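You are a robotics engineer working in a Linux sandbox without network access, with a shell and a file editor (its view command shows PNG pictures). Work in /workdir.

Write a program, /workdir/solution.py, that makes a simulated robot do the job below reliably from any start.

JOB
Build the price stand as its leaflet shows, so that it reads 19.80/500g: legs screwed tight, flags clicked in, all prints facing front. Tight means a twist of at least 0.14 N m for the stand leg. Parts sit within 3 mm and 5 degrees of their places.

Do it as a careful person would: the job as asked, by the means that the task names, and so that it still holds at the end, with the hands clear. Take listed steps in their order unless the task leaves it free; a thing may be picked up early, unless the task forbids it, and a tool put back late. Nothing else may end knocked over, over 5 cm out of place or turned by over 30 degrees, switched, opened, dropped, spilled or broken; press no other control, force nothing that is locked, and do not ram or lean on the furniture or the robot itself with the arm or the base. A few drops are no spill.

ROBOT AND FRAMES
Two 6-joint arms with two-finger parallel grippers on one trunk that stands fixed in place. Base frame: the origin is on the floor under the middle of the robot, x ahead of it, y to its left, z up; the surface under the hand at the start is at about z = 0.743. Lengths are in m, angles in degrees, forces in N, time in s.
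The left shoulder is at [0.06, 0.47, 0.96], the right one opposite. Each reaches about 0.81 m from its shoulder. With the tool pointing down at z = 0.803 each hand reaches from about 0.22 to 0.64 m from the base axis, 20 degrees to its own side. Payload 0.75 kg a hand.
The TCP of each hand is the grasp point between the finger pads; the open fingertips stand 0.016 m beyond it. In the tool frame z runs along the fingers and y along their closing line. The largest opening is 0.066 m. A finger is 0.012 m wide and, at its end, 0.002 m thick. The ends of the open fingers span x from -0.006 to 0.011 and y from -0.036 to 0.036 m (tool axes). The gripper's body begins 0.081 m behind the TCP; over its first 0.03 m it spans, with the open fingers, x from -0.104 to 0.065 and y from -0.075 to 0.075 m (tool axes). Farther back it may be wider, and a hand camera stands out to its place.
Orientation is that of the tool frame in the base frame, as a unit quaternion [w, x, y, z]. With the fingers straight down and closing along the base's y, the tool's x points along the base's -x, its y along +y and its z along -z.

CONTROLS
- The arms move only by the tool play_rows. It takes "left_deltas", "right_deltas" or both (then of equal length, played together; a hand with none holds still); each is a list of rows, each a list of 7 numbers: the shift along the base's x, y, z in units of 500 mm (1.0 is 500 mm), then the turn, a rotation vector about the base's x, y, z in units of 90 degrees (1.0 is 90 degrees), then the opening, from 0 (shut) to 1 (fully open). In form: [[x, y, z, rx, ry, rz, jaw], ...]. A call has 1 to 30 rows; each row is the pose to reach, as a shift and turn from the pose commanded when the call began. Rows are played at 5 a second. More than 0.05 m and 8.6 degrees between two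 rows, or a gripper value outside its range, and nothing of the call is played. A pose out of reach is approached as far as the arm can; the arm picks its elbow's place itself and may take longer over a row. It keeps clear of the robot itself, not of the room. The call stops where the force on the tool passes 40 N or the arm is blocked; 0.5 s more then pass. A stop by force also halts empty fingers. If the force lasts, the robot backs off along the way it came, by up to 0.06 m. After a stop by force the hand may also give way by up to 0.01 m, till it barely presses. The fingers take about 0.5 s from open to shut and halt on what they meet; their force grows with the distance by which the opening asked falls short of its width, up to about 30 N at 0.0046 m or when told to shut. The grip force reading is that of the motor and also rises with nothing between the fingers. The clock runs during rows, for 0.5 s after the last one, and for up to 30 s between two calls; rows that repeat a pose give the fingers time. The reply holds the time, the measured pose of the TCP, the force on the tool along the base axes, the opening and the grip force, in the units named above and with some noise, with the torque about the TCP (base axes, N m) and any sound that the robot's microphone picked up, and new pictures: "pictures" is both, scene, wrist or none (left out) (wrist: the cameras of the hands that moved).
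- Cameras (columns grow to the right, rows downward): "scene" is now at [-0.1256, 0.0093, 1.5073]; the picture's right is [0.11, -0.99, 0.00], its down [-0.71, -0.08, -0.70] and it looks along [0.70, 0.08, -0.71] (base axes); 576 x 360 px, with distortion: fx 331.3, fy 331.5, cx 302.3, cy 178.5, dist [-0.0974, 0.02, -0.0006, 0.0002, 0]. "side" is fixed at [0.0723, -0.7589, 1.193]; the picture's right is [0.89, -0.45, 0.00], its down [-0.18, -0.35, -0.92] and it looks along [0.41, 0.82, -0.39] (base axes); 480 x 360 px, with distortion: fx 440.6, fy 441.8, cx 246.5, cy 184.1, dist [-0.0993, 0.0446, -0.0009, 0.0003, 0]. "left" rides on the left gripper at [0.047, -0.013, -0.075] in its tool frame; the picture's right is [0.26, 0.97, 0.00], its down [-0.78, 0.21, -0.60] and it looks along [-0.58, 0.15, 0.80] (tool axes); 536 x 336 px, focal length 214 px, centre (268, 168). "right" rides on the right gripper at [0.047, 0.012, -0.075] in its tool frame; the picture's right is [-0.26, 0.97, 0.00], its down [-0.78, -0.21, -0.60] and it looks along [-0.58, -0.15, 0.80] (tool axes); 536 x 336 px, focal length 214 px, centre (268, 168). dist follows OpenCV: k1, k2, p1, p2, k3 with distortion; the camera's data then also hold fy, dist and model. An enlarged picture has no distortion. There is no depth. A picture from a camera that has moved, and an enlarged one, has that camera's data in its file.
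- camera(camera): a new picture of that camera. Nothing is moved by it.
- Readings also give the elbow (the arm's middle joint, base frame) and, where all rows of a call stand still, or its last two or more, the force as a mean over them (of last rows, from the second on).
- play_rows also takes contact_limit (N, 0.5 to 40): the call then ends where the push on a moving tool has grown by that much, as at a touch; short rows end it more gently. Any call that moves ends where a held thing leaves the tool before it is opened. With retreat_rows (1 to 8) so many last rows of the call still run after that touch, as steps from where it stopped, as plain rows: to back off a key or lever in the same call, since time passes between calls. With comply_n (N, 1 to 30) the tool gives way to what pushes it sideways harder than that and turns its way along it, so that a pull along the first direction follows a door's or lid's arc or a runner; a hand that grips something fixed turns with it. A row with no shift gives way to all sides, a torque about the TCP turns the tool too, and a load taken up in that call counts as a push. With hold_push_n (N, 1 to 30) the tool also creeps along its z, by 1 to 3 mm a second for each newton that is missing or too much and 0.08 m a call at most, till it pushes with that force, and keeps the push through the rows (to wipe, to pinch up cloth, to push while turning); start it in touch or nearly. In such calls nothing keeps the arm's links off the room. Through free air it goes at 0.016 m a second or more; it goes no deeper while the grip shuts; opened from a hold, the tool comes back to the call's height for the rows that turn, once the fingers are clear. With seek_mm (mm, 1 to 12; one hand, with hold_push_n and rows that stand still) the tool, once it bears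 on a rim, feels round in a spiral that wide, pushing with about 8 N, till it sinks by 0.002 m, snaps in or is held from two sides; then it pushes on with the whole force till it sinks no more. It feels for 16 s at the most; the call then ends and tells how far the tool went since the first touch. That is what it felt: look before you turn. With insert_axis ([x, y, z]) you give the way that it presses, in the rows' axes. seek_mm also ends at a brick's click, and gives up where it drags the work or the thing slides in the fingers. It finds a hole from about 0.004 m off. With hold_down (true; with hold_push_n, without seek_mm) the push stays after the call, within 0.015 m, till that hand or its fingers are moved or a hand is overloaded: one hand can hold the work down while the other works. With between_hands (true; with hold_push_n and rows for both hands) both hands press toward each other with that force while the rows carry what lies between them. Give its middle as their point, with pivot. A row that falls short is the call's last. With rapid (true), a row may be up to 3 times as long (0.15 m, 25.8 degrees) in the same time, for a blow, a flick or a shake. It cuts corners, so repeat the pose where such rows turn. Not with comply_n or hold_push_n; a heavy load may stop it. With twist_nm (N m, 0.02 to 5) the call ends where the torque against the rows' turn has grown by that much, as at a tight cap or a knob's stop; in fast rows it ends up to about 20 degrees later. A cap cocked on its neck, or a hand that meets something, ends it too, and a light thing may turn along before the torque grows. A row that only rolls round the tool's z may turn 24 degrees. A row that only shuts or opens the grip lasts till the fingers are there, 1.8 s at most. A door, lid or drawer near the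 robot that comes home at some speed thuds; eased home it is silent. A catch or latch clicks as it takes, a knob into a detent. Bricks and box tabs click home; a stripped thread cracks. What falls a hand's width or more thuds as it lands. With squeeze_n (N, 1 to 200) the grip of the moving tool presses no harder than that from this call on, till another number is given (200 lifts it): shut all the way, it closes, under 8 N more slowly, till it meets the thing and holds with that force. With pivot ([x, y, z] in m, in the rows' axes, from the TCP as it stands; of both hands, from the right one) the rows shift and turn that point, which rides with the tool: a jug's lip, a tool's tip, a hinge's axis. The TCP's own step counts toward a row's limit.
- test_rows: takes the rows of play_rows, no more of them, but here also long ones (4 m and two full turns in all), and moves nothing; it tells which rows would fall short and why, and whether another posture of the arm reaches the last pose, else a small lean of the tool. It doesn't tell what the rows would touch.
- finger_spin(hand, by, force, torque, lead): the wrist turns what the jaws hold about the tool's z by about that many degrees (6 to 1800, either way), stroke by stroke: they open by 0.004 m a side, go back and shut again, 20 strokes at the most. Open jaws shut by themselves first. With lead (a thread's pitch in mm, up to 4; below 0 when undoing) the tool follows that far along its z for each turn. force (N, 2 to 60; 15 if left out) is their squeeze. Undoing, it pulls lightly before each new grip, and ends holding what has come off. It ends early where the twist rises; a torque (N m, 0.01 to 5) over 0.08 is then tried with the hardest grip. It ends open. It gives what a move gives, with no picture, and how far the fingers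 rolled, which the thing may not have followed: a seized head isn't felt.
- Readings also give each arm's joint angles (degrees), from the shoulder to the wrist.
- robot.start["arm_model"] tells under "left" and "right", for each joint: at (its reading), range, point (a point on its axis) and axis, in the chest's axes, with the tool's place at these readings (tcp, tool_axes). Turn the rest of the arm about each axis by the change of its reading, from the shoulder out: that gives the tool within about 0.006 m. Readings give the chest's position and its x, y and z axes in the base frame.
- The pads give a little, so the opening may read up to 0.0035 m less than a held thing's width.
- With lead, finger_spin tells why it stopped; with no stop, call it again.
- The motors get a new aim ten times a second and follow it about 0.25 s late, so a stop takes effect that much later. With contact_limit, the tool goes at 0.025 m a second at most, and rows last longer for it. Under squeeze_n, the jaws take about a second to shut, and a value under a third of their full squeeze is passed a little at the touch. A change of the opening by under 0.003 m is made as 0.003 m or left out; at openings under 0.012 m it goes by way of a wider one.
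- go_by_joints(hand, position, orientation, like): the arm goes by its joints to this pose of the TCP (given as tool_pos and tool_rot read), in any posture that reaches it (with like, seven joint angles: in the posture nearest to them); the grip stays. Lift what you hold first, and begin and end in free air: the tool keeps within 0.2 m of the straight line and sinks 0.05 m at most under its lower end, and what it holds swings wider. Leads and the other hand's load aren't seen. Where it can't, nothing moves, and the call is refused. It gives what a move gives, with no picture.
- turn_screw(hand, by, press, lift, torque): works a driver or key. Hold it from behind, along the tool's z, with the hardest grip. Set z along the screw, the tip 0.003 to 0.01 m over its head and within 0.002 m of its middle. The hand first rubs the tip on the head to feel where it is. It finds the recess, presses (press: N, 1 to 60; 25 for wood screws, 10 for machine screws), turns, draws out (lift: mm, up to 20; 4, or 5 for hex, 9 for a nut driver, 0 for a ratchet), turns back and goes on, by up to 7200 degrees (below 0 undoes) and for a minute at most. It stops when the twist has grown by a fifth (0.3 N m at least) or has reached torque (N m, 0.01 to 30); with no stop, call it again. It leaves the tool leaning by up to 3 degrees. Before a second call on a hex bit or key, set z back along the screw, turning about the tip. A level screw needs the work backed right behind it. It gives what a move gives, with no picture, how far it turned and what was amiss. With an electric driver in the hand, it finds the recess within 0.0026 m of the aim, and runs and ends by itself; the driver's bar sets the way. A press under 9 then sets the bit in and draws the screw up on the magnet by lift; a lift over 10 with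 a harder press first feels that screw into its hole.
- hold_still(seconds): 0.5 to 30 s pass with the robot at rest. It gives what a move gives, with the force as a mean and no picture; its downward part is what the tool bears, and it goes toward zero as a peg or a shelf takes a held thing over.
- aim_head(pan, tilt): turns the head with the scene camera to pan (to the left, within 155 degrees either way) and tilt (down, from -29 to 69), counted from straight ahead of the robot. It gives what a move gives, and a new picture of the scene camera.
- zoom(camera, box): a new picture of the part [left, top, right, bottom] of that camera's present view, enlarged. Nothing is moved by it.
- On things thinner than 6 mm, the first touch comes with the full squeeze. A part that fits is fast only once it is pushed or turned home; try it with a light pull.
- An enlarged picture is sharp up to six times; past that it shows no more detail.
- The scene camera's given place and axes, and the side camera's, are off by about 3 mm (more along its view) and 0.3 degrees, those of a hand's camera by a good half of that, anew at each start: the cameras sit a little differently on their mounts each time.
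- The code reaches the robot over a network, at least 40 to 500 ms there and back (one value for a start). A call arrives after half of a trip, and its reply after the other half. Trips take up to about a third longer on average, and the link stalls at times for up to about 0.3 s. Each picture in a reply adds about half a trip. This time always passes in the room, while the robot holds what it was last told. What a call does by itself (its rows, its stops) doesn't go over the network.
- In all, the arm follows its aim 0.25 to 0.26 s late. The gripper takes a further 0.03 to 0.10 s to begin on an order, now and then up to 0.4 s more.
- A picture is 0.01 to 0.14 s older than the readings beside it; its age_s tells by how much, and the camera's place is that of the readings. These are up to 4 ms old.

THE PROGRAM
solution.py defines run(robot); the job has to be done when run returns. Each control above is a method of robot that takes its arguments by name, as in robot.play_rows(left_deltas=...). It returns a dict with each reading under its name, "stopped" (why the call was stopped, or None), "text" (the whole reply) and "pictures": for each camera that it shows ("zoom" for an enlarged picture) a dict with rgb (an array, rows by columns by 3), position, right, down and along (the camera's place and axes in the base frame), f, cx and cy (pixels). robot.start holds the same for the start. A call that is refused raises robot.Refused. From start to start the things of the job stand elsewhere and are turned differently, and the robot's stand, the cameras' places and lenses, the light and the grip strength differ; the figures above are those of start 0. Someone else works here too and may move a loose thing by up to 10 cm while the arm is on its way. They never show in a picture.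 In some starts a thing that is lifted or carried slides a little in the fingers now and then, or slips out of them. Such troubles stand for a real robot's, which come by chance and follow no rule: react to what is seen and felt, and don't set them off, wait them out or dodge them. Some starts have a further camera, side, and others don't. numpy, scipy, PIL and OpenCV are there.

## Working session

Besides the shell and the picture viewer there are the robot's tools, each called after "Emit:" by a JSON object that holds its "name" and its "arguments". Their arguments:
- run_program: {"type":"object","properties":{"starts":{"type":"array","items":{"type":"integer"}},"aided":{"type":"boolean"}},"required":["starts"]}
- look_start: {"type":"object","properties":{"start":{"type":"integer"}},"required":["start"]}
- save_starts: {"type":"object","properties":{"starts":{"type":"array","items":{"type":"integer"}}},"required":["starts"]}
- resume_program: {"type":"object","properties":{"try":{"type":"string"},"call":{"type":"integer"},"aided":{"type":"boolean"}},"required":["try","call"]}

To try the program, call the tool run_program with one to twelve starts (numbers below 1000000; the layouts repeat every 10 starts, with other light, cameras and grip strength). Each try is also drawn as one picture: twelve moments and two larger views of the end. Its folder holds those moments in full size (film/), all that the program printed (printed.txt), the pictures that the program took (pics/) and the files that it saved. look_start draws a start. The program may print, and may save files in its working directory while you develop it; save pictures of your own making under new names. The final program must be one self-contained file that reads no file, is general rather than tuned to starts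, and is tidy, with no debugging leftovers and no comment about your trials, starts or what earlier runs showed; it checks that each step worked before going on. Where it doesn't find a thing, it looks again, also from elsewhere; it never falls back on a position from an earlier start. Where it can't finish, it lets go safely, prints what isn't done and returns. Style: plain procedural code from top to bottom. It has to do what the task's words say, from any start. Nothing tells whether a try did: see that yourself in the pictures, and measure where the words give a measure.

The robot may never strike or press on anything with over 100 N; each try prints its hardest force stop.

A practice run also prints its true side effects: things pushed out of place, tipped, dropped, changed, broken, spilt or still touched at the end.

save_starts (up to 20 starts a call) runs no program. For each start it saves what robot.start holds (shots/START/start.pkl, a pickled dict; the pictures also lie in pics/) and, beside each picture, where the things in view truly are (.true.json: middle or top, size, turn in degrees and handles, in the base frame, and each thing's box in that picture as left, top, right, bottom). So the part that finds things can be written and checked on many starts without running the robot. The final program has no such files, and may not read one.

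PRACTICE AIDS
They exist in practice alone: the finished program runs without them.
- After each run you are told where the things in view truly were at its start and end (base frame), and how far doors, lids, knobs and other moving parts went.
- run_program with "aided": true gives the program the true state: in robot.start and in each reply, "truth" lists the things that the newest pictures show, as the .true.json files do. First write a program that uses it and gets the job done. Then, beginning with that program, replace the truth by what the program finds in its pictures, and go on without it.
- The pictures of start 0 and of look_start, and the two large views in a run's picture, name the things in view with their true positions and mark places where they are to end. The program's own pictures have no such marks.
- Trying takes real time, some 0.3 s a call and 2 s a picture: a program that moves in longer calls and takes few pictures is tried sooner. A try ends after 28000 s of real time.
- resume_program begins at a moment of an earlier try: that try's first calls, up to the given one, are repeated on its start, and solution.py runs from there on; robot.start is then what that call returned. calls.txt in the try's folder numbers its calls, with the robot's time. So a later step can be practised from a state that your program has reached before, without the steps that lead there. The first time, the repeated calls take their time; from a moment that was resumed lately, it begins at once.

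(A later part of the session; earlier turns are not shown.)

```bash
cd /workdir && sed -n 1,330p src/p2.py
```

```text
# ---------------------------------------------------------------------------- what is known
# One Kalman filter holds all uncertain poses as a tree: the robot's base, the errors of its
# joints and cameras, and each part, which hangs on the board, on another part or on a hand.

NODE_LIMIT = 36
FLEX = np.array([0, 0, -0.08, -0.3, -0.3, -0.3]) * DEG
READING_NOISE = np.array([0.5, 0.5, 0.5, 0.12 * DEG, 0.12 * DEG, 0.12 * DEG])
LOOSE = np.array([1, 1, 1, DEG, DEG, DEG])
SLIDING = LOOSE * (1, 1, 0, 0, 0, 1)
LYING = LOOSE * (99, 99, 0.3, 0.5, 0.5, 99)
# How far each kind of part can shift and rock about its lower end where it sits in a holder.
PLAY = {"leg": LOOSE * (0.2, 0.2, 2, 1.2, 1.2, 1), "rail": LOOSE * (0.4, 0.4, 0.15, 0.04, 0.04, 0.25),
        "card": LOOSE * (0.3, 0.4, 0.2, 0.1, 2.5, 0.1),
        **dict.fromkeys(("star", "round"), LOOSE * (0.2, 0.2, 1.2, 1.6, 1.6, 6)),
        **dict.fromkeys(("tile16", "tile30", "tile44"), LOOSE * (0.3, 0.3, 0.2, 0.3, 0.3, 0.6))}
state = {}
nodes = {}
parts = {}
arms = {}


def add_node(name, parent, T):
    drop_node(name)
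    first = min(set(range(0, 6 * NODE_LIMIT, 6)) - {n["at"].start for n in nodes.values()})
    nodes[name] = dict(parent=parent, T=T, at=slice(first, first + 6))


def drop_node(name):
    if name in nodes:
        at = nodes.pop(name)["at"]
        state["cov"][at] = state["cov"][:, at] = 0


def frame(name):
    """The pose of a node, and how it moves with the errors in the filter."""
    if name == "board":
        return np.eye(4), np.zeros((6, 6 * NODE_LIMIT))
    node = nodes[name]
    T, A = frame(node["parent"])
    if "arm" in node:
        frames = links(node["arm"], arms[node["arm"]]["bent"] + node["T"])
        A[:, node["at"]] = adjoint(T) @ jacobian(node["arm"], frames)
        return T @ frames[6], A
    T = T @ node["T"]
    A[:, node["at"]] = adjoint(T)
    return T, A


def where(name):
    return frame(name)[0]


def shape_of(name):
    return SHAPES[parts[name]["kind"]]


def middle(name):
    return apply(where(name), shape_of(name)["centre"])


def corners(name):
    return apply(where(name), shape_of(name)["corners"])


def heel(kind, T):
    """The axes of a part at its lower end, about which it rocks when it stands."""
    return T @ up(SHAPES[kind]["corners"][0, 2])


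def spread_at(centre, spread, axes):
    """The covariance at a centre of a spread along and about the given axes."""
    M = adjoint(pose(-centre) @ axes) * spread
    return M @ M.T


def loosen(name, spread, axes=None):
    """Adds doubt about a node, along and about the given axes, or else those of the board."""
    axes = pose(middle(name)) if axes is None else axes
    M, at = adjoint(inv(where(name)) @ axes), nodes[name]["at"]
    state["cov"][at, at] += (M * np.square(spread)) @ M.T


def put_part(name, kind, T, spread, parent="board", axes=None):
    add_node(name, parent, inv(where(parent)) @ T)
    parts.setdefault(name, {}).update(kind=kind, lost=False, seated=False)
    loosen(name, spread, axes)


def drop_part(name):
    for child in [n for n in nodes if parent_of(n) == name]:
        hang(child, "board")
    drop_node(name)
    parts.pop(name, None)


def known(name):
    """Tells whether a part has been found, and neither it nor what it sits on is lost."""
    if name == "board" or name in HANDS:
        return True
    return name in parts and not parts[name]["lost"] and known(parent_of(name))


def parent_of(name):
    return nodes[name]["parent"] if name in nodes else None


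def held(name):
    return parent_of(name) in HANDS


def is_loose(name):
    """Tells whether a part stands or lies about, neither held nor in a holder."""
    return name not in ("board", "foot") and not held(name) and not parts[name]["seated"]


def hang(name, parent):
    """Lets a part move with another node from now on."""
    (T, A), (P, B), at = frame(name), frame(parent), nodes[name]["at"]
    M = np.eye(6 * NODE_LIMIT)
    M[at] = adjoint(inv(T)) @ (A - B)
    state["cov"] = M @ state["cov"] @ M.T
    nodes[name].update(parent=parent, T=inv(P) @ T)


def relative(name, other, centre):
    (T, A), (C, B) = frame(name), frame(other)
    return T, C, adjoint(pose(-centre)) @ (A - B)


def doubt(name, other, centre):
    A = relative(name, other, centre)[2]
    return A @ state["cov"] @ A.T


def absorb(name, other, centre, seen, info, pull=np.zeros(6)):
    """Takes in a measurement of one node's pose in the frame of another."""
    moved = np.zeros(6 * NODE_LIMIT)
    for _ in range(2):
        T, C, A = relative(name, other, centre)
        spread = state["cov"] @ A.T
        gain = spread @ np.linalg.inv(np.eye(6) + info @ A @ spread)
        step = gain @ (pull + info @ (between(T, C @ seen, centre) + A @ moved)) - moved
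        moved += step
        for node in nodes.values():
            d = step[node["at"]]
            node["T"] = node["T"] + d if "arm" in node else node["T"] @ twist(d)
    cov = state["cov"] - gain @ info @ spread.T
    state["cov"] = (cov + cov.T) / 2


def pin_down(name, parent, place, seated):
    """Takes in that a part has been left at a place: in a holder, or else loose on something."""
    kind = parts[name]["kind"]
    hang(name, parent)
    if seated:
        T = where(parent) @ place
        put_part(name, kind, T, PLAY[kind], parent, heel(kind, T))
        parts[name]["seated"] = True
    else:
        loosen(name, LOOSE * (1, 1, 3, 3, 3, 2))
        absorb(name, parent, middle(name), place, np.diag(LYING ** -2.0))


def note_joints(hand, q):
    """Takes new joint readings; what was learnt about their noise fades as the hand moves."""
    arm, frames = arms[hand], links(hand, q)
    if "q" in arm:
        moved = np.abs(q - arm["q"]).max() / DEG
        keep = np.exp(-moved / 5) * (1 - 0.2 * min(moved / 0.2, 1))
        node, cov = nodes[hand], state["cov"]
        node["T"] = twist(keep * between(np.eye(4), node["T"], np.zeros(3)))
        cov[node["at"]] *= keep
        cov[:, node["at"]] *= keep
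        cov[node["at"], node["at"]] += np.diag((1 - keep ** 2) * READING_NOISE ** 2)
        at = nodes[hand + " joints"]["at"]
        cov[at, at] += np.eye(6) * moved * (0.002 * DEG) ** 2
    arm.update(q=q, bent=q + FLEX * weight_torques(hand, frames))


def read_pose(reply, hand):
    R = Rotation.from_quat(np.roll(reply[hand + "_tool_rot"], -1)).as_matrix()
    return pose(1000 * np.array(reply[hand + "_tool_pos"]), R)


def note(reply):
    """Takes in the readings of a reply; tool pose and joint angles together are the finest."""
    state["reply"] = reply
    state["snaps"] += reply.get("text", "").count("snap")
    for hand in HANDS:
        q = np.radians(np.delete(reply[hand + "_joint angles"], 2))
        frames, T = links(hand, q), read_pose(reply, hand)
        weights = 0.0006 / np.repeat([0.12, 0.0007], 3)
        J = weights[:, None] * adjoint(pose(-T[:3, 3])) @ jacobian(hand, frames)
        miss = weights * between(frames[6], T, T[:3, 3])
        note_joints(hand, q + np.linalg.solve(J.T @ J + np.eye(6), J.T @ miss))
        arms[hand]["opening"] = 1000 * reply[hand + "_gripper_width"]
    return reply


def camera_pose(picture):
    R = Rotation.from_matrix(np.c_[picture["right"], picture["down"], picture["along"]])
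    return pose(1000 * np.array(picture["position"]), R.as_matrix())


def begin(robot):
    """Sets the filter up from the first readings, with the board's place still open."""
    for table in (state, nodes, parts, arms):
        table.clear()
    state.update(robot=robot, cov=np.zeros((6 * NODE_LIMIT,) * 2), lens={}, snaps=0, knocks=0,
                 daring=False)
    parts["board"] = dict(kind="board", lost=False, seated=False)
    add_node("base", "board", np.eye(4))
    for hand in HANDS:
        arms[hand] = dict(jaw=FULL_OPENING, held=None, command=None, aim=None, trim=np.zeros(6))
    note(robot.start)
    for hand in HANDS:
        picture, camera = robot.start["pictures"][hand], hand + " camera"
        state["lens"][camera] = picture
        add_node(hand + " joints", "base", np.zeros(6))
        nodes[hand + " joints"]["arm"] = hand
        at = nodes[hand + " joints"]["at"]
        state["cov"][at, at] = np.diag(np.radians([0.8, 0.5, 0.5, 2, 2, 2.5]) ** 2)
        add_node(hand, hand + " joints", np.eye(4))
        loosen(hand, READING_NOISE, where(hand))
        add_node(camera, hand, inv(read_pose(robot.start, hand)) @ camera_pose(picture))
        loosen(camera, LOOSE * np.repeat([2.5, 0.25], 3), where(camera))


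def note_fixed_camera(name, picture):
    state["lens"][name] = picture
    add_node(name, "base", camera_pose(picture))
    loosen(name, LOOSE * np.array([3.5, 3.5, 6, 0.35, 0.35, 0.35]), where(name))


# ---------------------------------------------------------------------------- solids

def placed_boxes(T, boxes):
    """Boxes as their inverse poses and half sizes."""
    low, high = boxes[:, ::2], boxes[:, 1::2]
    return list(zip(inv(T @ pose((low + high) / 2)), (high - low) / 2))


def solids(without=()):
    return [box for name in parts if name not in without
            for box in placed_boxes(where(name), shape_of(name)["boxes"])]


def screens(name=None):
    """The solids that may hide a part from a camera."""
    return solids([other for other in parts if other == name or not known(other)])


def true_links(hand, q):
    base = where("base")
    return [base @ T for T in links(hand, q + joint_error(hand))]


def joint_error(hand):
    return nodes[hand + " joints"]["T"] + arms[hand]["bent"] - arms[hand]["q"]


def robot_balls(hands=HANDS):
    both = [arm_balls(true_links(h, arms[h]["q"]), hand_balls(h, arms[h]["opening"]))
            for h in hands]
    return np.vstack([middles for middles, _ in both]), np.hstack([radii for _, radii in both])


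def hidden(points, eye, boxes, balls=None, grow=0.0):
    """Tells for each point whether a box or a ball lies between it and the eye."""
    rays = eye - points
    length = np.linalg.norm(rays, axis=1)
    rays /= length[:, None]
    out = np.zeros(len(points), bool)

    def passes(middles, radii):
        along = rays @ middles.T - (rays * points).sum(1)[:, None]
        reach = np.clip(along, 0, length[:, None])
        square = (middles ** 2).sum(1) - 2 * points @ middles.T + (points ** 2).sum(1)[:, None]
        return square - reach * (2 * along - reach) < radii ** 2

    if boxes:
        poses, halves = np.array([T for T, _ in boxes]), np.array([h for _, h in boxes]) + grow
        i, j = np.nonzero(passes(inv(poses)[:, :3, 3], np.linalg.norm(halves, axis=1)))
        start = np.einsum("nij,nj->ni", poses[j, :3, :3], points[i]) + poses[j, :3, 3]
        way = np.einsum("nij,nj->ni", poses[j, :3, :3], rays[i]) + 1e-12
        mid, span = -start / way, halves[j] / np.abs(way)
        enter, leave = (mid - span).max(1), (mid + span).min(1)
        out[i[np.maximum(enter, 0.3) < np.minimum(leave, length[i])]] = True
    if balls is not None:
        middles, radii = balls
        away = np.linalg.norm(middles - eye, axis=1) > radii + 15
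        out |= passes(middles[away], 1.1 * radii[away] + 1.2).any(1)
    return out


# ---------------------------------------------------------------------------- pictures

def project(view, points):
    """Pixel places and depths of points in a view without distortion."""
    c = apply(inv(view["T"]), points)
    depth = np.maximum(c[..., 2:], 1)
    return view["f"] * c[..., :2] / depth + (view["cx"] - 0.5, view["cy"] - 0.5), depth[..., 0]


def pixels_per_mm(view, point):
    return view["f"] / np.linalg.norm(view["T"][:3, 3] - point, axis=-1)


def in_frame(view, pixels, border=4):
    size = np.array(view["rgb"].shape[1::-1])
    return ((pixels > border) & (pixels < size - 1 - border)).all(-1)


def lens_pixels(camera, points):
    """Where points lie in the camera's own whole picture."""
    lens = state["lens"][camera]
    c = apply(inv(where(camera)), points)
    xy = np.clip(c[:, :2] / np.maximum(c[:, 2:], 1), -1.5, 1.5)
    k1, k2 = lens.get("dist", (0, 0))[:2]
    r2 = (xy ** 2).sum(1, keepdims=True)
    return lens["f"] * xy * (1 + k1 * r2 + k2 * r2 ** 2) + (lens["cx"], lens["cy"])


def snap(camera, box):
    reply = state["robot"].zoom(camera=camera.split()[0], box=[int(b) for b in box])
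    return make_view(camera, reply["pictures"]["zoom"])
```

```bash
cd /workdir && sed -n 331,606p src/p2.py
```

```text
def make_view(camera, picture):
    view = {key: picture[key] for key in ("rgb", "f", "cx", "cy")}
    tones = cv2.GaussianBlur(np.sqrt(view["rgb"].astype(np.float32) + 4), (0, 0), 0.7)
    grain = np.median(np.linalg.norm(tones[::3, 2:] - tones[::3, :-2], axis=2)) / 2
    view.update(camera=camera, T=where(camera), tones=tones, grain=grain, balls=robot_balls(), fields={})
    return view


def box_round(camera, points, most=6.0, border=6):
    """The part of a camera's picture that holds the points, enlarged at most so many times."""
    size = np.array(state["lens"][camera]["rgb"].shape[1::-1])
    pixels = np.clip(lens_pixels(camera, points), 0, size)
    low, high = pixels.min(0) - border, pixels.max(0) + border
    half = size / 2 * np.clip(((high - low) / size).max(), 1 / most, 1)
    centre = np.clip((low + high) / 2, half, size - half)
    return np.round(np.r_[centre - half, centre + half])


def sample(image, pixels, border=cv2.BORDER_REPLICATE):
    flat = pixels.reshape(-1, 2).astype(np.float32)
    rows = np.pad(flat, ((0, 256 - len(flat) % 256), (0, 0))).reshape(-1, 256, 2)
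    values = cv2.remap(image, rows, None, cv2.INTER_LINEAR, borderMode=border)
    return values.reshape((-1,) + image.shape[2:])[:len(flat)].reshape(pixels.shape[:-1] + image.shape[2:])


def edge_field(view, blur):
    """How strongly and in which direction each pixel lies on an edge, spread by a blur."""
    fields = view["fields"]
    if not fields:
        smooth = cv2.GaussianBlur(view["tones"], (0, 0), 0.6)
        gx, gy = (cv2.Sobel(smooth, cv2.CV_32F, *d) / 8 for d in ((1, 0), (0, 1)))
        xx, yy, xy = (gx * gx).sum(2), (gy * gy).sum(2), (gx * gy).sum(2)
        power, bearing = xx + yy, np.arctan2(2 * xy, xx - yy) / 2
        pixels = np.indices(power.shape, np.float32)[::-1].transpose(1, 2, 0)
        across = np.dstack([np.cos(bearing), np.sin(bearing)])
        crest = power >= np.maximum(sample(power, pixels + across), sample(power, pixels - across))
        fields[0] = np.dstack([xx - yy, 2 * xy]) * (crest / (power + 0.15 ** 2))[..., None]
    if blur not in fields:
        field = 2.5 * blur * cv2.GaussianBlur(fields[0], (0, 0), blur)
        fields[blur] = field / np.maximum(np.hypot(field[..., :1], field[..., 1:]), 1)
    return fields[blur]


def edge_agreement(view, pixels, tangents, blur):
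    field = sample(edge_field(view, blur), pixels, cv2.BORDER_CONSTANT)
    tx, ty = tangents[..., 0], tangents[..., 1]
    return field[..., 0] * (ty * ty - tx * tx) - field[..., 1] * 2 * tx * ty


def seen_edges(view, shape, T, boxes, most=320, balls=True):
    """The edge samples of a shape at pose T that the view shows, in the board's frame."""
    eye = apply(inv(T), view["T"][:3, 3])
    edges = np.vstack([shape["edges"], limbs(shape["lathes"], eye)])
    toward = unit(eye - edges[:, :3])
    facing = np.einsum("nij,nj->ni", edges[:, 6:].reshape(-1, 2, 3), toward)
    flat = (edges[:, 6:9] * edges[:, 9:]).sum(1) > 0.99
    edges = edges[(facing.max(1) > 0.08 + 0.2 * flat) & (np.abs((toward * edges[:, 3:6]).sum(1)) < 0.95)]
    edges = np.c_[apply(T, edges[:, :3]),
                  (edges[:, 3:].reshape(-1, 3) @ T[:3, :3].T).reshape(-1, 9)]
    pixels, depth = project(view, edges[:, :3])
    keep = in_frame(view, pixels) & (depth > 15)
    edges, pixels = edges[keep], pixels[keep]
    if len(edges) > 1:
        run = np.cumsum(np.minimum(np.linalg.norm(np.diff(pixels, axis=0), axis=1), 6))
        edges = edges[np.unique(run // max(2.5, run[-1] / most / 1.5), return_index=True)[1]]
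    eye = view["T"][:3, 3]
    edges = edges[~hidden(edges[:, :3], eye, placed_boxes(T, shape["cores"]))]
    return edges[~hidden(edges[:, :3], eye, boxes, view["balls"] if balls else None, 0.2)]


def edge_lines(view, edges, centre):
    """Pixels and outward normals of edge samples, and how the pixels move with a twist."""
    points, R = edges[:, :3], view["T"][:3, :3]
    pixels, depth = project(view, points)
    slope = (pixels + 0.5 - (view["cx"], view["cy"])) / view["f"]
    G = (R.T[:2] - slope[:, :, None] * R[:, 2]) * (view["f"] / depth)[:, None, None]
    tangents = unit(np.einsum("nij,nj->ni", G, edges[:, 3:6]))
    normals = tangents[:, ::-1] * (1, -1)
    outward = np.einsum("ni,nij,nj->n", normals, G, edges[:, 6:9] + edges[:, 9:])
    normals *= np.where(outward < 0, -1, 1)[:, None]
    return pixels, normals, np.concatenate([G, np.cross((points - centre)[:, None], G)], 2)


def nearest_edges(view, pixels, normals, spread):
    """How far along each normal the likeliest edge lies, and its strength."""
    steps = np.arange(-int(2 * spread) - 3, int(2 * spread) + 4)
    across = pixels[:, None] + steps[:, None] * normals[:, None]
    along = (normals[:, ::-1] * (1, -1))[:, None]
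    tones = sum(sample(view["tones"], across + k * along) for k in (-3, -1.5, 0, 1.5, 3)) / 5
    slope = np.linalg.norm(tones[:, 2:] - tones[:, :-2], axis=2) / 2
    a, b, c = slope[:, :-2], slope[:, 1:-1], slope[:, 2:]
    steps = steps[2:-2]
    score = ((b >= a) & (b > c) & (b > max(0.05, 1.5 * view["grain"]))) * np.sqrt(np.minimum(b, 1))
    score = score * np.exp(-0.5 * (steps / spread) ** 2)
    best = (np.arange(len(pixels)), score.argmax(1))
    a, b, c = a[best], b[best], c[best]
    shift = steps[best[1]] + 0.5 * (a - c) / np.minimum(a - 2 * b + c, -1e-6)
    return np.where(score[best] > 0, shift, 9), np.where(score[best] > 0, b, 0)


def search(score, mean, cov, rounds=6, count=500):
    """Narrows a cloud of guesses down to the best; score also gets the cloud's covariance."""
    weights = np.linspace(1, 0.1, 20) ** 2
    for k in range(rounds):
        values, axes = np.linalg.eigh(cov)
        noise = rng.standard_normal((count * (3 if k == 0 else 1), len(mean)))
        guesses = mean + (noise * np.sqrt(np.maximum(values, 0))) @ axes.T
        best = guesses[np.argsort(-score(guesses, cov))[:20]]
        mean, cov = weights @ best / weights.sum(), np.cov(best.T) + 0.1 * cov
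    return mean


def power_of_two(blur):
    return float(np.clip(2 ** round(np.log2(blur + 0.01)), 1, 8))


def pixel_spread(J, cov):
    return np.sqrt(np.median(np.einsum("nij,jk,nik->n", J, cov, J)))


def fit_edges(views, shape, T, centre, prior, boxes, balls=True, finest=0.08):
    """Moves a shape from pose T onto its edges in the views, within a prior about the centre."""
    def edges_at(d):
        found = [(v, seen_edges(v, shape, twist(d, centre) @ T, boxes, balls=balls)) for v in views]
        return [(v, edges) for v, edges in found if len(edges) >= 8]

    def lines_at(d):
        M = twist(d, centre) @ inv(twist(listed, centre))
        return [(v, *edge_lines(v, np.c_[apply(M, e[:, :3]), e[:, 3:]], centre + d[:3]))
                for v, e in shown]

    def score(guesses, cov):
        total = 0
        for view, pixels, normals, J in lines:
            k = slice(None, None, 1 + len(pixels) * len(lines) // 260)
            blur = power_of_two(pixel_spread(J, cov) / 6)
            moved = pixels[k] + (J[k] @ (guesses - d).T).transpose(2, 0, 1)
            total = total + edge_agreement(view, moved, normals[k, ::-1] * (1, -1), blur).mean(1)
        return total / len(lines) - 0.002 * (guesses @ stiffness * guesses).sum(1)

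    d = listed = np.zeros(6)
    stiffness = np.linalg.inv(prior + np.diag((1e-3 * LOOSE) ** 2))
    shown = edges_at(d)
    if sum(len(edges) for _, edges in shown) < 20:
        return None
    lines = lines_at(d)
    spread = max(pixel_spread(J, prior) for *_, J in lines)
    for share in (1, 0.3):
        if spread * share > 2.5:
            d = listed = search(score, d, prior * share ** 2)
            shown = edges_at(d)
            if not shown:
                return None
            lines = lines_at(d)
    for reach in (3, 2, 1.5, 1.2, 1.2)[0 if spread > 1.5 else 2:]:
        rows, shifts, strengths = [], [], []
        for view, pixels, normals, J in lines_at(d):
            shift, strength = nearest_edges(view, pixels, normals, reach)
            rows.append(np.c_[np.einsum("ni,nij->nj", normals, J), np.ones(len(J))])
            shifts.append(shift)
            strengths.append(strength)
        J, shift, strength = np.vstack(rows), np.hstack(shifts), np.hstack(strengths)
        trust = np.minimum(strength / 0.4, 1) * min(2.0, 120 * len(rows) / len(J))
        step = np.zeros(7)
        for _ in range(3):
            weights = trust / (1 + ((shift - J @ step) / (0.6 * reach)) ** 2)
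            H, g = (J.T * weights) @ J, (J.T * weights) @ shift
            H[6, 6] += 1 / 0.35 ** 2
            info, pull = H[:6, :6] - np.outer(H[6, :6], H[6, :6]) / H[6, 6], g[:6] - H[6, :6] * g[6] / H[6, 6]
            step[:6] = np.linalg.solve(info + stiffness, pull - stiffness @ d)
            step[6] = (g[6] - H[6, :6] @ step[:6]) / H[6, 6]
        d = d + step[:6]
    close = (np.abs(shift - J @ step) < 1.2) & (strength > 0)
    K = J[:, :3]
    few = np.eye(3) * (K ** 2).sum() * (0.01 + 3 / len(K))
    weakest = np.linalg.eigvals(np.linalg.solve(K.T @ K + few, K[close].T @ K[close] + few)).real.min()
    fine = max(finest, 0.2 / pixels_per_mm(views[0], centre))
    floor = np.diag(np.repeat([fine, 1.25 * fine / min(shape["radius"], 150)], 3) ** 2)
    soften = np.linalg.inv(np.eye(6) + info @ floor)
    return dict(T=twist(d, centre) @ T, info=soften @ info, pull=soften @ (pull - info @ step[:6]),
                support=float(min(close.mean(), weakest + 0.1)), count=len(close), surprise=d @ stiffness @ d)


def ways_to_shift(name, camera):
    """How a part may have moved unseen: as the node that gave way, its spread and its axes.
    A hand's camera cannot tell that the board or the stand has moved, or how high a part sits."""
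    kind, centre, from_afar = parts[name]["kind"], pose(middle(name)), camera == "scene"
    if held(name):
        grip = where(parent_of(name)) @ pose(FINGERTIP - 4 * EZ)
        return [(name, LOOSE * spread, grip) for spread in ((2, 0.3, 2, 1.5, 3, 1.5), (5, 0.3, 5, 2, 12, 2))]
    if name == "board":
        return [("base", SLIDING * (2, 2, 0, 0, 0, 0.7), centre)] * from_afar
    if name == "foot":
        return [(name, 3 * SLIDING, centre)] * from_afar
    if parts[name]["seated"]:
        rocked, axes = PLAY[kind] * (0, 0, 0, 1.5, 1.5, 1.5), heel(kind, where(name))
        first = [("foot", 3 * SLIDING, centre)] * from_afar if name == "rail" else [(name, rocked, axes)]
        return first + [(name, rocked + (0.3, 0.3, 4, 0, 0, 0), axes)] * from_afar
    tipped = [(name, LOOSE * (2, 2, 2, 5, 5, 5), centre)] * (name != "rail")
    return [(name, LOOSE * (3, 3, 0.3, 0.3, 0.3, 3), centre)] + tipped


def track(view, name, may_shift=True):
    """Fits a part to a view, more freely if it seems to have shifted. None if it hardly shows."""
    camera, shape, boxes = view["camera"], printed_shape(name), screens(name)
    view["T"], T, centre = where(camera), where(name), middle(name)
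    prior = doubt(name, camera, centre)
    fit = fit_edges([view], shape, T, centre, prior, boxes)
    if fit is None:
        return None
    if may_shift and (fit["support"] < (0.6 if name == "board" else 0.73) or fit["surprise"] > 20):
        least = 0.86 if name.startswith("tile") and is_loose(name) else 0.7
        for node, spread, axes in ways_to_shift(name, camera):
            again = fit_edges([view], shape, T, centre, prior + spread_at(centre, spread, axes), boxes)
            if again and again["support"] > least and again["surprise"] < 20 and (
                    again["support"] > fit["support"] + 0.15 or fit["surprise"] > 20):
                loosen(node, spread, axes)
                fit = again
                break
    if fit["support"] > 0.55 and fit["surprise"] < 30:
        if fit["support"] > 0.7:
            read_tile(view, name, fit["T"])
        absorb(name, camera, centre, inv(view["T"]) @ fit["T"], fit["info"], fit["pull"])
        view["T"] = where(camera)
    return fit


def align_camera(view, names):
    """Sets a camera roughly right by all these parts together, since one alone may mislead."""
    camera = view["camera"]
    edges = np.vstack([seen_edges(view, shape_of(name), where(name), screens(name)) for name in names])
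    if len(edges):
        scene, centre = dict(edges=edges, lathes=(), cores=np.zeros((0, 6)), radius=150), edges[:, :3].mean(0)
        fit = fit_edges([view], scene, np.eye(4), centre, doubt("board", camera, centre), [], False, 0.5)
        if fit and fit["support"] > 0.55 and fit["surprise"] < 30:
            absorb("board", camera, centre, inv(view["T"]) @ fit["T"], fit["info"], fit["pull"])


def track_all(view, last=None):
    """Fits the board and the parts that a view shows, from the largest to the one of interest.
    Loose parts that stand by are landmarks for the hands' cameras only."""
    names, on_hand = [], view["camera"] != "scene"
    for name in sorted(filter(known, parts), key=lambda n: (n == last, -shape_of(n)["radius"])):
        pixels, depth = project(view, corners(name))
        size = view["rgb"].shape[1::-1]
        shows = depth.max() > 20 and (pixels.max(0) > 0).all() and (pixels.min(0) < size).all()
        if name == "board" or shows and (on_hand or name in (last, "foot") or parts[name]["seated"]):
            names.append(name)
    if on_hand:
        align_camera(view, [name for name in names if not held(name)])
    fits = {name: track(view, name, name in (last, "board", "foot", "rail") or held(name)) for name in names}
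    return {name: fit["support"] * (fit["surprise"] < 30 or not is_loose(name))
            for name, fit in fits.items() if fit}


def finger_shape(opening):
    outline = (((7.26, 4.31, 16.82), (15.53, 21.38, -23.51)),
               ((-2.27, 0.61, 15.77), (-19.16, 5.3, -31)),
               ((6.99, 0.51, 16.36), (-2.49, 0.48, 15.89)))
    edges = [line(*((np.array(ends) + (0, opening / 2, 0)) * (1, s, 1)), -EZ, out * (1, s, 1))
             for s in (-1, 1) for ends, out in zip(outline, (EY, -EY, 2 * EZ))]
    return make_shape(edges, [(0, 2, 0, 2, -100, -98)])


def calibrate_mount(hand):
    """Finds how the hand's camera sits, from the outlines of the open fingers."""
    camera, shape = hand + " camera", finger_shape(arms[hand]["opening"])
    for _ in range(2):
        points = apply(where(hand), shape["edges"][:, :3])
        view = snap(camera, box_round(camera, points))
        T = where(hand)
        fit = fit_edges([view], shape, T, T[:3, 3], doubt(hand, camera, T[:3, 3]), [], False)
        if fit and fit["support"] > 0.6:
            absorb(hand, camera, T[:3, 3], inv(view["T"]) @ fit["T"], fit["info"], fit["pull"])
            return fit
    return None
```

```bash
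cd /workdir && cat src/p5.py
```

```text
# ---------------------------------------------------------------------------- finding things

COUNTS = {"card": 1, "star": 1, "round": 1, "rail": 1, "foot": 1,
          "tile44": 1, "tile30": 8, "tile16": 1, "leg": 2}
BONUS = {"lying": 0.0, "leaning": -0.1}
WORK_AREA = np.array([(x, y, 0.0) for x in (-235, 270) for y in (-370, 370)])


def outline_of(shape):
    """Some of the edge samples of a shape, with its turned parts taken as prisms."""
    edges = [shape["edges"]]
    for x, y, profile in shape["lathes"]:
        for (r0, z0), (r1, z1) in zip(profile, profile[1:]):
            for a in np.arange(12 if z1 - z0 > 3 else 0) * 30:
                out, n1, n2 = rot(np.outer((a + np.array([0, -15, 15])) * DEG, EZ)) @ EX
                edges.append(line((x, y, z0) + r0 * out, (x, y, z1) + r1 * out, n1, n2))
    edges = np.vstack(edges)
    edges = edges[(edges[:, 6:9] * edges[:, 9:]).sum(1) < 0.99]
    return edges[::len(edges) // (280 if shape["lathes"] else 80)]


OUTLINES = {kind: outline_of(shape) for kind, shape in SHAPES.items()}


def tint(view, colour):
    """How far each pixel has a colour, from 0 to 1."""
    r, g, b = np.moveaxis(view["tones"] ** 2, 2, 0)
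    most = np.maximum(r, g)
    u, v = (g - b) / most, (r - g) / most
    tests = {"yellow": (u - 0.8 * v - 0.25, v + 0.14, 0.33 - v),
             "orange": (u - 0.18, v - 0.33, 0.75 - v), "red": (v - 0.65, 0.18 - u),
             "green": (u - 0.3, -v - 0.48), "steel": (0 * u - 0.02, 0.1 - np.hypot(u, v) / 2),
             "dark": (0.62 - most / np.median(most), 0.25 - np.abs(u), 0.25 - np.abs(v))}
    return np.clip(0.5 + np.min(tests[colour], 0) / 0.1, 0, 1)


def open_pixels(view, names):
    """The pixels that show neither the robot nor the named parts."""
    mask = np.ones(view["rgb"].shape[:2], np.float32)
    for name in names:
        for box in shape_of(name)["boxes"] + np.tile([-1, 1], 3):
            points = [(x, y, z) for x in box[:2] for y in box[2:4] for z in box[4:]]
            pixels, depth = project(view, apply(where(name), points))
            if depth.min() > 10:
                cv2.fillConvexPoly(mask, cv2.convexHull(np.int32(pixels.round())), 0)
    middles, radii = view["balls"]
    for pixel, depth, radius in zip(*project(view, middles), radii):
        if depth > radius + 15:
            cv2.circle(mask, np.int32(pixel).tolist(), int(view["f"] * 1.2 * radius / depth), 0, -1)
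    return mask


def outline_scores(view, kind, T, layers, blur):
    """How well the outlines of a part at these poses lie on edges and enclose its colour."""
    edges, scores = OUTLINES[kind], []
    points, n1, n2 = edges[:, :3], edges[:, 6:9], edges[:, 9:]
    sharp = (n1 * n2).sum(1) < 0.8
    for T in np.array_split(T, len(T) // 2000 + 1):
        eye = apply(inv(T), view["T"][:3, 3])
        one, two = (eye @ n.T > (points * n).sum(1) for n in (n1, n2))
        i, j = np.nonzero((one != two) | (one & sharp))
        on, along, inside = (project(view, apply(T, points + d)[i, j])[0]
                             for d in (0, edges[:, 3:6], -2 * (n1 + n2)))
        within, beyond = (sample(layers, p, cv2.BORDER_CONSTANT) for p in (inside, 2 * on - inside))
        value = edge_agreement(view, on, unit(along - on), blur) + within[:, 0]
        value -= 0.5 * beyond[:, 0] * (one != two)[i, j]
        scores.append(np.bincount(i, within[:, 1] * value, len(T))
                      / np.bincount(i, 0.75 * within[:, 1] + 0.25, len(T)))
    return np.concatenate(scores)


def terrain(points, names):
    """The height of the table, or of the named parts, under each point."""
    heights = np.full(len(points), TABLE_TOP)
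    for T, half in (box for name in names for box in placed_boxes(where(name), shape_of(name)["boxes"])):
        over = (np.abs(apply(T, points)[:, :2]) < half[:2]).all(1)
        heights[over] = np.maximum(heights[over], inv(T)[2, 3] + half[2])
    return heights


def lying_poses(kind):
    """The ways a loose part can rest over the origin, and whether each is a leaning one."""
    tilts = {"leg": (0, 96.6), "foot": (0,), "rail": (0, 90), "card": (90, 70, 45),
             "star": (92,), "round": (92,)}.get(kind, (0, 90, 25, 45, 65))
    ways = [(turn(EY, tilt * DEG), "leaning" if 0 < tilt < 90 else "lying",
             360 if tilt % 90 else 180) for tilt in tilts]
    ways += [(turn(EX, 90 * DEG), "lying", 180)] * kind.startswith("tile")
    shape, poses = SHAPES[kind], []
    for T, rest, span in ways:
        T = T @ pose(-shape["centre"])
        T = up(-apply(T, shape["edges"][:, :3])[:, 2].min()) @ T
        step = 15 if shape["radius"] < 60 else 6
        poses += [(turn(EZ, a * DEG) @ T, rest) for a in range(0, span, step)]
    return poses


def seats(kind):
    """The holders that a kind of part can sit in, as the parts they belong to and poses there."""
    if kind.startswith("tile"):
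        places = [("board", (x, y, 29)) for x, y in RACK_SLOTS]
        places += [("rail", (POCKET_X, y, RAIL_TOP - POCKET_DEPTH + 28))
                   for y, width in POCKETS.values() if width >= int(kind[4:])]
    elif kind in ("star", "round"):
        places = [(parent, (x, s * y, z)) for s in (-1, 1)
                  for parent, x, y, z in (("board", -125, 60, 16), ("rail", 0, HOLE_Y, RAIL_TOP + 1))]
    else:
        places = {"card": [("board", (140, 0, 1)), ("rail", (SLOT_X, 0, RAIL_TOP - SLOT_DEPTH))],
                  "leg": [("foot", (0, y, FOOT_TOP + 4)) for y in (-STUD_Y, STUD_Y)],
                  "rail": [("foot", (0, 0, FOOT_TOP + LEG_SHOULDER))], "foot": []}[kind]
    yaws = np.arange(0, 180, 12) if kind in ("star", "round") else (0,)
    return [(parent, pose(p) @ turn(EZ, a * DEG)) for parent, p in places for a in yaws
            if known(parent) and (parent != "rail" or parts["rail"]["seated"])]


def heart_of(kind):
    """The point in the midst of a part's colour."""
    return np.array((0, 0, 112.0)) if kind in ("star", "round") else SHAPES[kind]["centre"]


def candidates(view, kind, aim, reach):
    """The best different poses for a part that shows within a reach of a point in the view."""
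    shape, layers, scale = SHAPES[kind], layers_for(view, kind), pixels_per_mm(view, aim)
    step = max(3, shape["radius"] / 12)
    grid = np.meshgrid(*(np.arange(a, b, step) for a, b in WORK_AREA[::3, :2].T), 0)
    grid = np.reshape(grid, (3, -1)).T
    grid[:, 2] = terrain(grid, ["board"] + ["foot"] * known("foot"))
    raised = np.c_[grid[:, :2], terrain(grid, ["rail"] * known("rail"))]
    grid = np.vstack([grid, raised[raised[:, 2] > grid[:, 2]]])
    ray = unit(aim - view["T"][:3, 3])
    grid = grid[np.linalg.norm(np.cross(grid - aim, ray), axis=1) < reach + shape["radius"]]
    busy = 5 * scale * np.linalg.norm(edge_field(view, 0), axis=2) * layers[..., 1]
    seeds = cv2.GaussianBlur(busy if kind == "leg" else layers[..., 0], (0, 0), 3 * scale)
    poses = [where(parent) @ T for parent, T in seats(kind)]
    rests = [parent for parent, _ in seats(kind)]
    for T, rest in lying_poses(kind):
        shows = sample(seeds, project(view, grid + apply(T, heart_of(kind)))[0], cv2.BORDER_CONSTANT) > 0.4
        poses += list(pose(grid[shows]) @ T)
        rests += [rest] * shows.sum()
    poses, rests = np.reshape(poses, (-1, 4, 4)), np.array(rests)
    near = np.linalg.norm(np.cross(apply(poses, heart_of(kind)) - aim, ray), axis=1) < reach
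    if not near.any():
        return []
    poses, rests = poses[near], rests[near]
    scores = outline_scores(view, kind, poses, layers, round(max(1, step * scale / 2.5), 1))
    scores += np.array([BONUS.get(rest, 0.25) for rest in rests]) * (0.3 if kind == "leg" else 1)
    scores += 0.012 * np.minimum(terrain(apply(poses, shape["centre"]), ["board"]), 0)
    order, best = np.argsort(-scores)[:8000], []
    poses, rests, scores = poses[order], rests[order], scores[order]
    hearts, axes = apply(poses, heart_of(kind)), np.abs(poses[:, :3, :3])
    left = np.ones(len(order), bool)
    while left.any() and len(best) < 80:
        k = left.argmax()
        best.append(dict(kind=kind, T=poses[k], score=scores[k], rest=str(rests[k]), heart=hearts[k]))
        left &= ((np.linalg.norm(hearts - hearts[k], axis=1) > 4 * step) | (rests != rests[k])
                 | ((np.abs(axes - axes[k]).max((1, 2)) > 0.4) & (reach < 200)))
    return best


def plainly_seated(guess):
    return guess["rest"] not in BONUS and guess["score"] > 1.25


def layers_for(view, kind):
    """For each pixel, whether it has a kind's colour and whether it is still to be explained."""
    grounds = [name for name in ("board", "rail", "foot") if known(name)]
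    covers = [name for name in parts if known(name) and name not in grounds]
    free = open_pixels(view, covers + ["rail"] * (kind == "foot" and known("rail")))
    if kind == "leg":
        for name in grounds:
            edges = seen_edges(view, shape_of(name), where(name), [], 3000, False)
            for pixel in project(view, edges[:, :3])[0]:
                cv2.circle(free, np.int32(pixel.round()).tolist(), 2, 0, -1)
    return np.dstack([tint(view, SHAPES[kind]["colour"]) * free, free]).astype(np.float32)


def settle(view, guess):
    """Refines a candidate in a close view. Returns it with its fit and a mark of its worth."""
    kind, T, shape = guess["kind"], guess["T"], SHAPES[guess["kind"]]
    centre, layers, boxes = apply(T, shape["centre"]), layers_for(view, kind), screens()
    size, loose = max(3, shape["radius"] / 15), guess["rest"] in BONUS
    spread = LOOSE * ((size, size, 0.6, 0.8, 0.8, 8 if size < 4 else 3) if guess["rest"] == "lying"
                      else (4, 4, 2, 10, 10, 10))
    prior = doubt("board" if loose else guess["rest"], view["camera"], centre)
    prior += np.diag(spread ** 2) if loose else spread_at(centre, 1.5 * PLAY[kind], heel(kind, T))

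    def score(d, cov):
        blur = power_of_two(pixels_per_mm(view, centre) * np.sqrt(cov[0, 0]) / 3)
        return (outline_scores(view, kind, twist(d, centre) @ T, layers, blur)
                - 0.004 * (d @ np.linalg.inv(prior) * d).sum(1))

    if loose:
        d = search(score, np.zeros(6), prior, 4, 150)
        T, centre = twist(d, centre) @ T, centre + d[:3]
        prior = np.diag(np.minimum(spread, LOOSE * (1, 1, 1, 3, 3, 2)) ** 2)
    fit = fit_edges([view], shape, T, centre, prior, boxes)
    if fit is None or (loose and overlap(kind, fit["T"], boxes) > 4):
        return None
    outline = outline_scores(view, kind, fit["T"][None], layers, 1.0)[0]
    hull = cv2.convexHull(np.float32(project(view, apply(fit["T"], shape["corners"]))[0]))
    mark = fit["support"] + outline / (1.2 if kind == "leg" else 2) + BONUS.get(guess["rest"], 0.2)
    return dict(guess, fit=fit, spread=spread, outline=outline, area=cv2.contourArea(hull), mark=mark)


def overlap(kind, T, boxes):
    """How deep a part at pose T would reach into the boxes."""
    points = apply(T, OUTLINES[kind][:, :3])
    return max((half - np.abs(apply(B, points))).min(1).max() for B, half in boxes)


def missing(kind):
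    return COUNTS[kind] - sum(part["kind"] == kind and not part["lost"] for part in parts.values())


def find_in(view, kinds, aim):
    """Looks for the missing parts of these kinds in a view, and at each likely spot closely."""
    def best_first(view, aim, reach):
        guesses = [g for kind in kinds if missing(kind) for g in candidates(view, kind, aim, reach)]
        return sorted(guesses, key=lambda g: -g["score"] - plainly_seated(g))

    camera, tried, failures = view["camera"], [], 0
    for spot in best_first(view, aim, 1000):
        kind, shape = spot["kind"], SHAPES[spot["kind"]]
        pixel = project(view, spot["heart"][None])[0]
        reach = 0.6 * shape["radius"]
        if any(np.linalg.norm(pixel - old) < reach * pixels_per_mm(view, spot["heart"]) for old in tried):
            continue
        if failures > 7 or spot["score"] < (0.25 if kind == "leg" else 0.5) or not any(map(missing, kinds)):
            break
        if tried and sample(layers_for(view, kind), pixel)[0, 1] < 0.5 and kind != "leg":
            continue
        tried.append(pixel)
        close = snap(camera, box_round(camera, round_about(apply(spot["T"], shape["centre"]), shape["radius"] + 15)))
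        rivals = best_first(close, spot["heart"], reach)
        rivals = [g for k, g in enumerate(rivals) if k < 3 or (g["score"] > rivals[0]["score"] - 0.35 and (
            g["kind"], g["rest"]) not in [(r["kind"], r["rest"]) for r in rivals[:k]])]
        rivals += [dict(g, T=twist(np.r_[0, 0, 0, np.pi * EZ], g["heart"]) @ g["T"])
                   for g in rivals if g["kind"] == "rail"]
        rivals = [r for r in (settle(close, g) for g in rivals) if r]
        best = max(rivals, key=lambda r: r["mark"] + 0.3 * (np.log(r["area"]) + plainly_seated(r)),
                   default=None)
        if best and best["fit"]["support"] > 0.65 and best["mark"] > 1.25 and (
                best["outline"] > 0.85 or not best["kind"].startswith("tile")):
            adopt(close, best)
        else:
            failures += 1


def adopt(view, find):
    """Enters a find among the parts, under the first name of its kind that is free."""
    kind, fit, rest = find["kind"], find["fit"], find["rest"]
    names = [kind] if COUNTS[kind] == 1 else [f"{kind} {k}" for k in range(COUNTS[kind])]
    name = next(name for name in names if name not in parts or parts[name]["lost"])
    ways = [np.eye(4), turn(EZ, np.pi)] if kind in ("foot", "card", "star", "round") else []
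    about = max(ways, key=lambda way: front_mark(view, name, fit["T"] @ way), default=np.eye(4))
    T = fit["T"] @ about
    if kind == "foot":
        put_part(name, kind, pose(T[:3, 3] * (1, 1, 0)) @ turn(EZ, np.arctan2(T[1, 0], T[0, 0])), 5 * SLIDING)
    else:
        put_part(name, kind, T, find["spread"])
    if rest not in BONUS:
        pin_down(name, rest, inv(where(rest)) @ find["T"] @ about, True)
    parts[name].update({"prints": np.zeros((len(TILES), 4)), "failed grasps": [], "failed places": []})
    absorb(name, view["camera"], middle(name), inv(view["T"]) @ T, fit["info"], fit["pull"])
    read_tile(view, name, T)


def front_mark(view, name, T):
    """How well a view bears out that a part's front is where pose T has it."""
    if name == "foot":
        return T[:3, 0] @ (where(name)[:3, 0] if name in parts else EX)
    facing = -np.sign(apply(inv(T), view["T"][:3, 3])[0])
    if name == "card":
        return facing
    points = [(-2.5 * facing, y, z) for y in range(-12, 13) for z in range(104, 121)]
    colours = sample(view["rgb"], project(view, apply(T, points))[0])
    return facing * ((colours.min(1) > 0.7 * colours.max(1)).mean() - 0.08)


# ---------------------------------------------------------------------------- reading the tiles
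# Each tile gathers evidence for every print and for each of the four ways round that it can be.

TILES = {"yuan": "Y", "one": "1", "nine": "9", "point": ".", "eight": "8", "zero": "0",
         "weight": "/500g", "three": "3", "five": "5", "seven": "7"}
FLIPS = [np.eye(4)] + [turn(axis, np.pi) for axis in (EX, EY, EZ)]
FACES = ((pose((-5, 0, 0), np.c_[-EY, EZ, -EX]), 56), (pose((0, 0, 28), np.c_[-EY, EX, EZ]), 10))
YUAN = np.array([[(-9, 21), (0, 7.5)], [(9, 21), (0, 7.5)], [(0, 7.5), (0, -10)],
                 [(-6.5, 5), (6.5, 5)], [(-6.5, -2.3), (6.5, -2.3)]])
DIGITS = {"1": "gh", "9": "dcabfe", "8": "abfeacd", "0": "abfea", "3": "abdcdfe", "5": "bacdfe", "7": "abf"}
NODES = dict(zip("abcdefgh", [(u, v) for v in (23.5, 7.1, -9.3) for u in (-9.2, 9.2)] + [(0, 23.5), (0, -9.3)]))


def tile_kind(tile):
    return f"tile{POCKETS.get(tile, (0, 30))[1]}"


ROWS = {kind: [k for k, tile in enumerate(TILES) if tile_kind(tile) == kind] for kind in map(tile_kind, TILES)}


def draw_print(tile, height):
    """The ink on a tile's front or on its top end, at two cells a mm."""
    text, front = TILES[tile], height > 10
    ink = np.zeros((10 * height, 10 * int(tile_kind(tile)[4:])), np.uint8)

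    def draw(strokes, width):
        pixels = np.array(strokes) * (10, -10) + np.array(ink.shape[::-1]) / 2
        cv2.polylines(ink, np.int32(pixels), False, 255, int(10 * width))

    if text == "Y":
        draw(YUAN if front else 0.21 * (YUAN - (0, 5.5)), 3.2 if front else 1.0)
    elif text == ".":
        draw([[(0, -5 * front)] * 2], 8.5 if front else 3.8)
    elif front and text in DIGITS:
        draw([[NODES[node] for node in DIGITS[text]]], 4.7)
    elif text == "1":
        draw([[(-1.6, 2), (0.2, 3.1), (0.2, -3.1), (-1.8, -3.1), (2, -3.1)]], 1.2)
    else:
        page = cv2.putText(np.zeros((200, 600), np.uint8), text if front else text.strip("/"),
                           (20, 120), cv2.FONT_HERSHEY_SIMPLEX, 3, 255, 13)
        x, y, w, h = cv2.boundingRect(page)
        size = (310, 110) if front else (200, 70) if len(text) > 1 else (49, 74)
        top, left = (ink.shape[0] - size[1]) // 2, (ink.shape[1] - size[0]) // 2
        ink[top:top + size[1], left:left + size[0]] = cv2.resize(page[y:y + h, x:x + w], size)
    return cv2.resize(ink.astype(np.float32) / 255, None, fx=0.2, fy=0.2, interpolation=cv2.INTER_AREA)


PRINTS = {(tile, height): draw_print(tile, height) for tile in TILES for _, height in FACES}


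def ink_edges(tile):
    """The outlines of the strokes on a tile's front; small lettering is left out."""
    ink, face = np.uint8(cv2.resize(PRINTS[tile, 56], None, fx=5, fy=5) > 0.5), FACES[0][0]
    edges = [np.zeros((0, 12))]
    for contour in cv2.findContours(ink, cv2.RETR_LIST, cv2.CHAIN_APPROX_NONE)[0] * (tile != "weight"):
        places = (contour[::10, 0] + 0.5 - np.array(ink.shape[::-1]) / 2) / (10, -10)
        points = apply(face, np.c_[places, np.zeros(len(places))])
        along = unit(np.roll(points, 1, 0) - np.roll(points, -1, 0))
        edges.append(np.c_[points, along, np.tile(face[:3, 2], (len(points), 2))])
    return np.vstack(edges)


INK = {tile: ink_edges(tile) for tile in TILES}


def best_reading(name):
    """The likeliest print of a tile and way round, and by how much it leads the next best."""
    rows = ROWS[parts[name]["kind"]]
    evidence = parts[name]["prints"][rows]
    row, flip = np.unravel_index(evidence.argmax(), evidence.shape)
    return list(TILES)[rows[row]], FLIPS[flip], np.diff(np.sort(evidence, None))[-1]


def printed_shape(name):
    """The shape of a part; that of a tile that has been read takes in the edges of its print."""
    shape = shape_of(name)
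    if name.startswith("tile"):
        tile, flip, lead = best_reading(name)
        if lead > 4:
            ink = (INK[tile].reshape(-1, 3) @ flip[:3, :3]).reshape(-1, 12)
            shape = dict(shape, edges=np.vstack([shape["edges"], ink]))
    return shape


def face_costs(view, name, face, height):
    """How badly a face that the view shows fits a blank and each print; None if it does not show."""
    kind, eye = parts[name]["kind"], view["T"][:3, 3]
    width, facing = int(kind[4:]), unit(apply(inv(face), eye))[2]
    if facing < 0.2:
        return None
    v, u = np.mgrid[height / 2 - 0.25:-height / 2:-0.5, 0.25 - width / 2:width / 2:0.5]
    points = apply(face, np.c_[u.ravel(), v.ravel(), 0 * u.ravel()])
    pixels = project(view, points)[0].reshape(u.shape + (2,))
    shows = ~hidden(points, eye, screens(name), view["balls"], 1).reshape(u.shape) & in_frame(view, pixels)
    shows = np.float32(shows & (np.abs(u) < width / 2 - 1) & (np.abs(v) < height / 2 - 0.7))
    green = sample(view["tones"], pixels)[..., 1] ** 2
    kernel = np.ones((1, 17) if height == 10 else (17, 17), np.uint8)
    ink = shows * (1 - green / cv2.morphologyEx(green, cv2.MORPH_CLOSE, kernel))
    blur = [np.hypot(0.5, 1.2 / np.linalg.norm(step - pixels[0, 0])) for step in (pixels[0, 1], pixels[1, 0])]
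    blank = (ink ** 2).sum() + 0.06 ** 2 * ink.size
    costs = np.full(len(TILES), blank)
    for k, tile in enumerate(TILES):
        if tile_kind(tile) == kind:
            glyph = cv2.GaussianBlur(PRINTS[tile, height], (0, 0), blur[0], sigmaY=blur[1])
            cross, energy = (cv2.matchTemplate(np.pad(a, 3), b, cv2.TM_CCORR)
                             for a, b in ((ink, glyph), (shows, glyph ** 2)))
            gain = np.clip(cross / (energy + 1e-6), min(facing, 0.45), 0.9)
            costs[k] += (gain ** 2 * energy - 2 * gain * cross).min()
    return blank, costs


def read_tile(view, name, T):
    """Adds what a view shows of a tile's faces to its evidence."""
    if not name.startswith("tile") or best_reading(name)[2] > 40:
        return
    for face, height in FACES:
        seen = [face_costs(view, name, T @ flip @ face, height) for flip in FLIPS]
        if any(seen):
            blank = next(blank for blank, _ in filter(None, seen))
            costs = np.transpose([own[1] if own else np.full(len(TILES), blank) for own in seen])
            parts[name]["prints"] -= np.minimum(8 * (costs / costs.min() - 1), 10)


def tile_named(tile):
    """The part that is likeliest to be a tile, turned the way round that its prints show."""
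    names = [name for name in parts if parts[name]["kind"] == tile_kind(tile) and known(name)]
    rows = ROWS[tile_kind(tile)]
    table = np.reshape([parts[name]["prints"][rows].max(1) for name in names], (-1, len(rows)))
    for i, j in zip(*linear_sum_assignment(table, maximize=True)):
        if list(TILES)[rows[j]] == tile:
            part, at, cov = parts[names[i]], nodes[names[i]]["at"], state["cov"]
            flip = (part["prints"][rows[j]] + (0.5, 0, 0, 0)).argmax()
            part["prints"] = part["prints"][:, np.arange(4) ^ flip]
            nodes[names[i]]["T"] = nodes[names[i]]["T"] @ FLIPS[flip]
            cov[at] = adjoint(FLIPS[flip]) @ cov[at]
            cov[:, at] = cov[:, at] @ adjoint(FLIPS[flip]).T
            return names[i]
    return None
```

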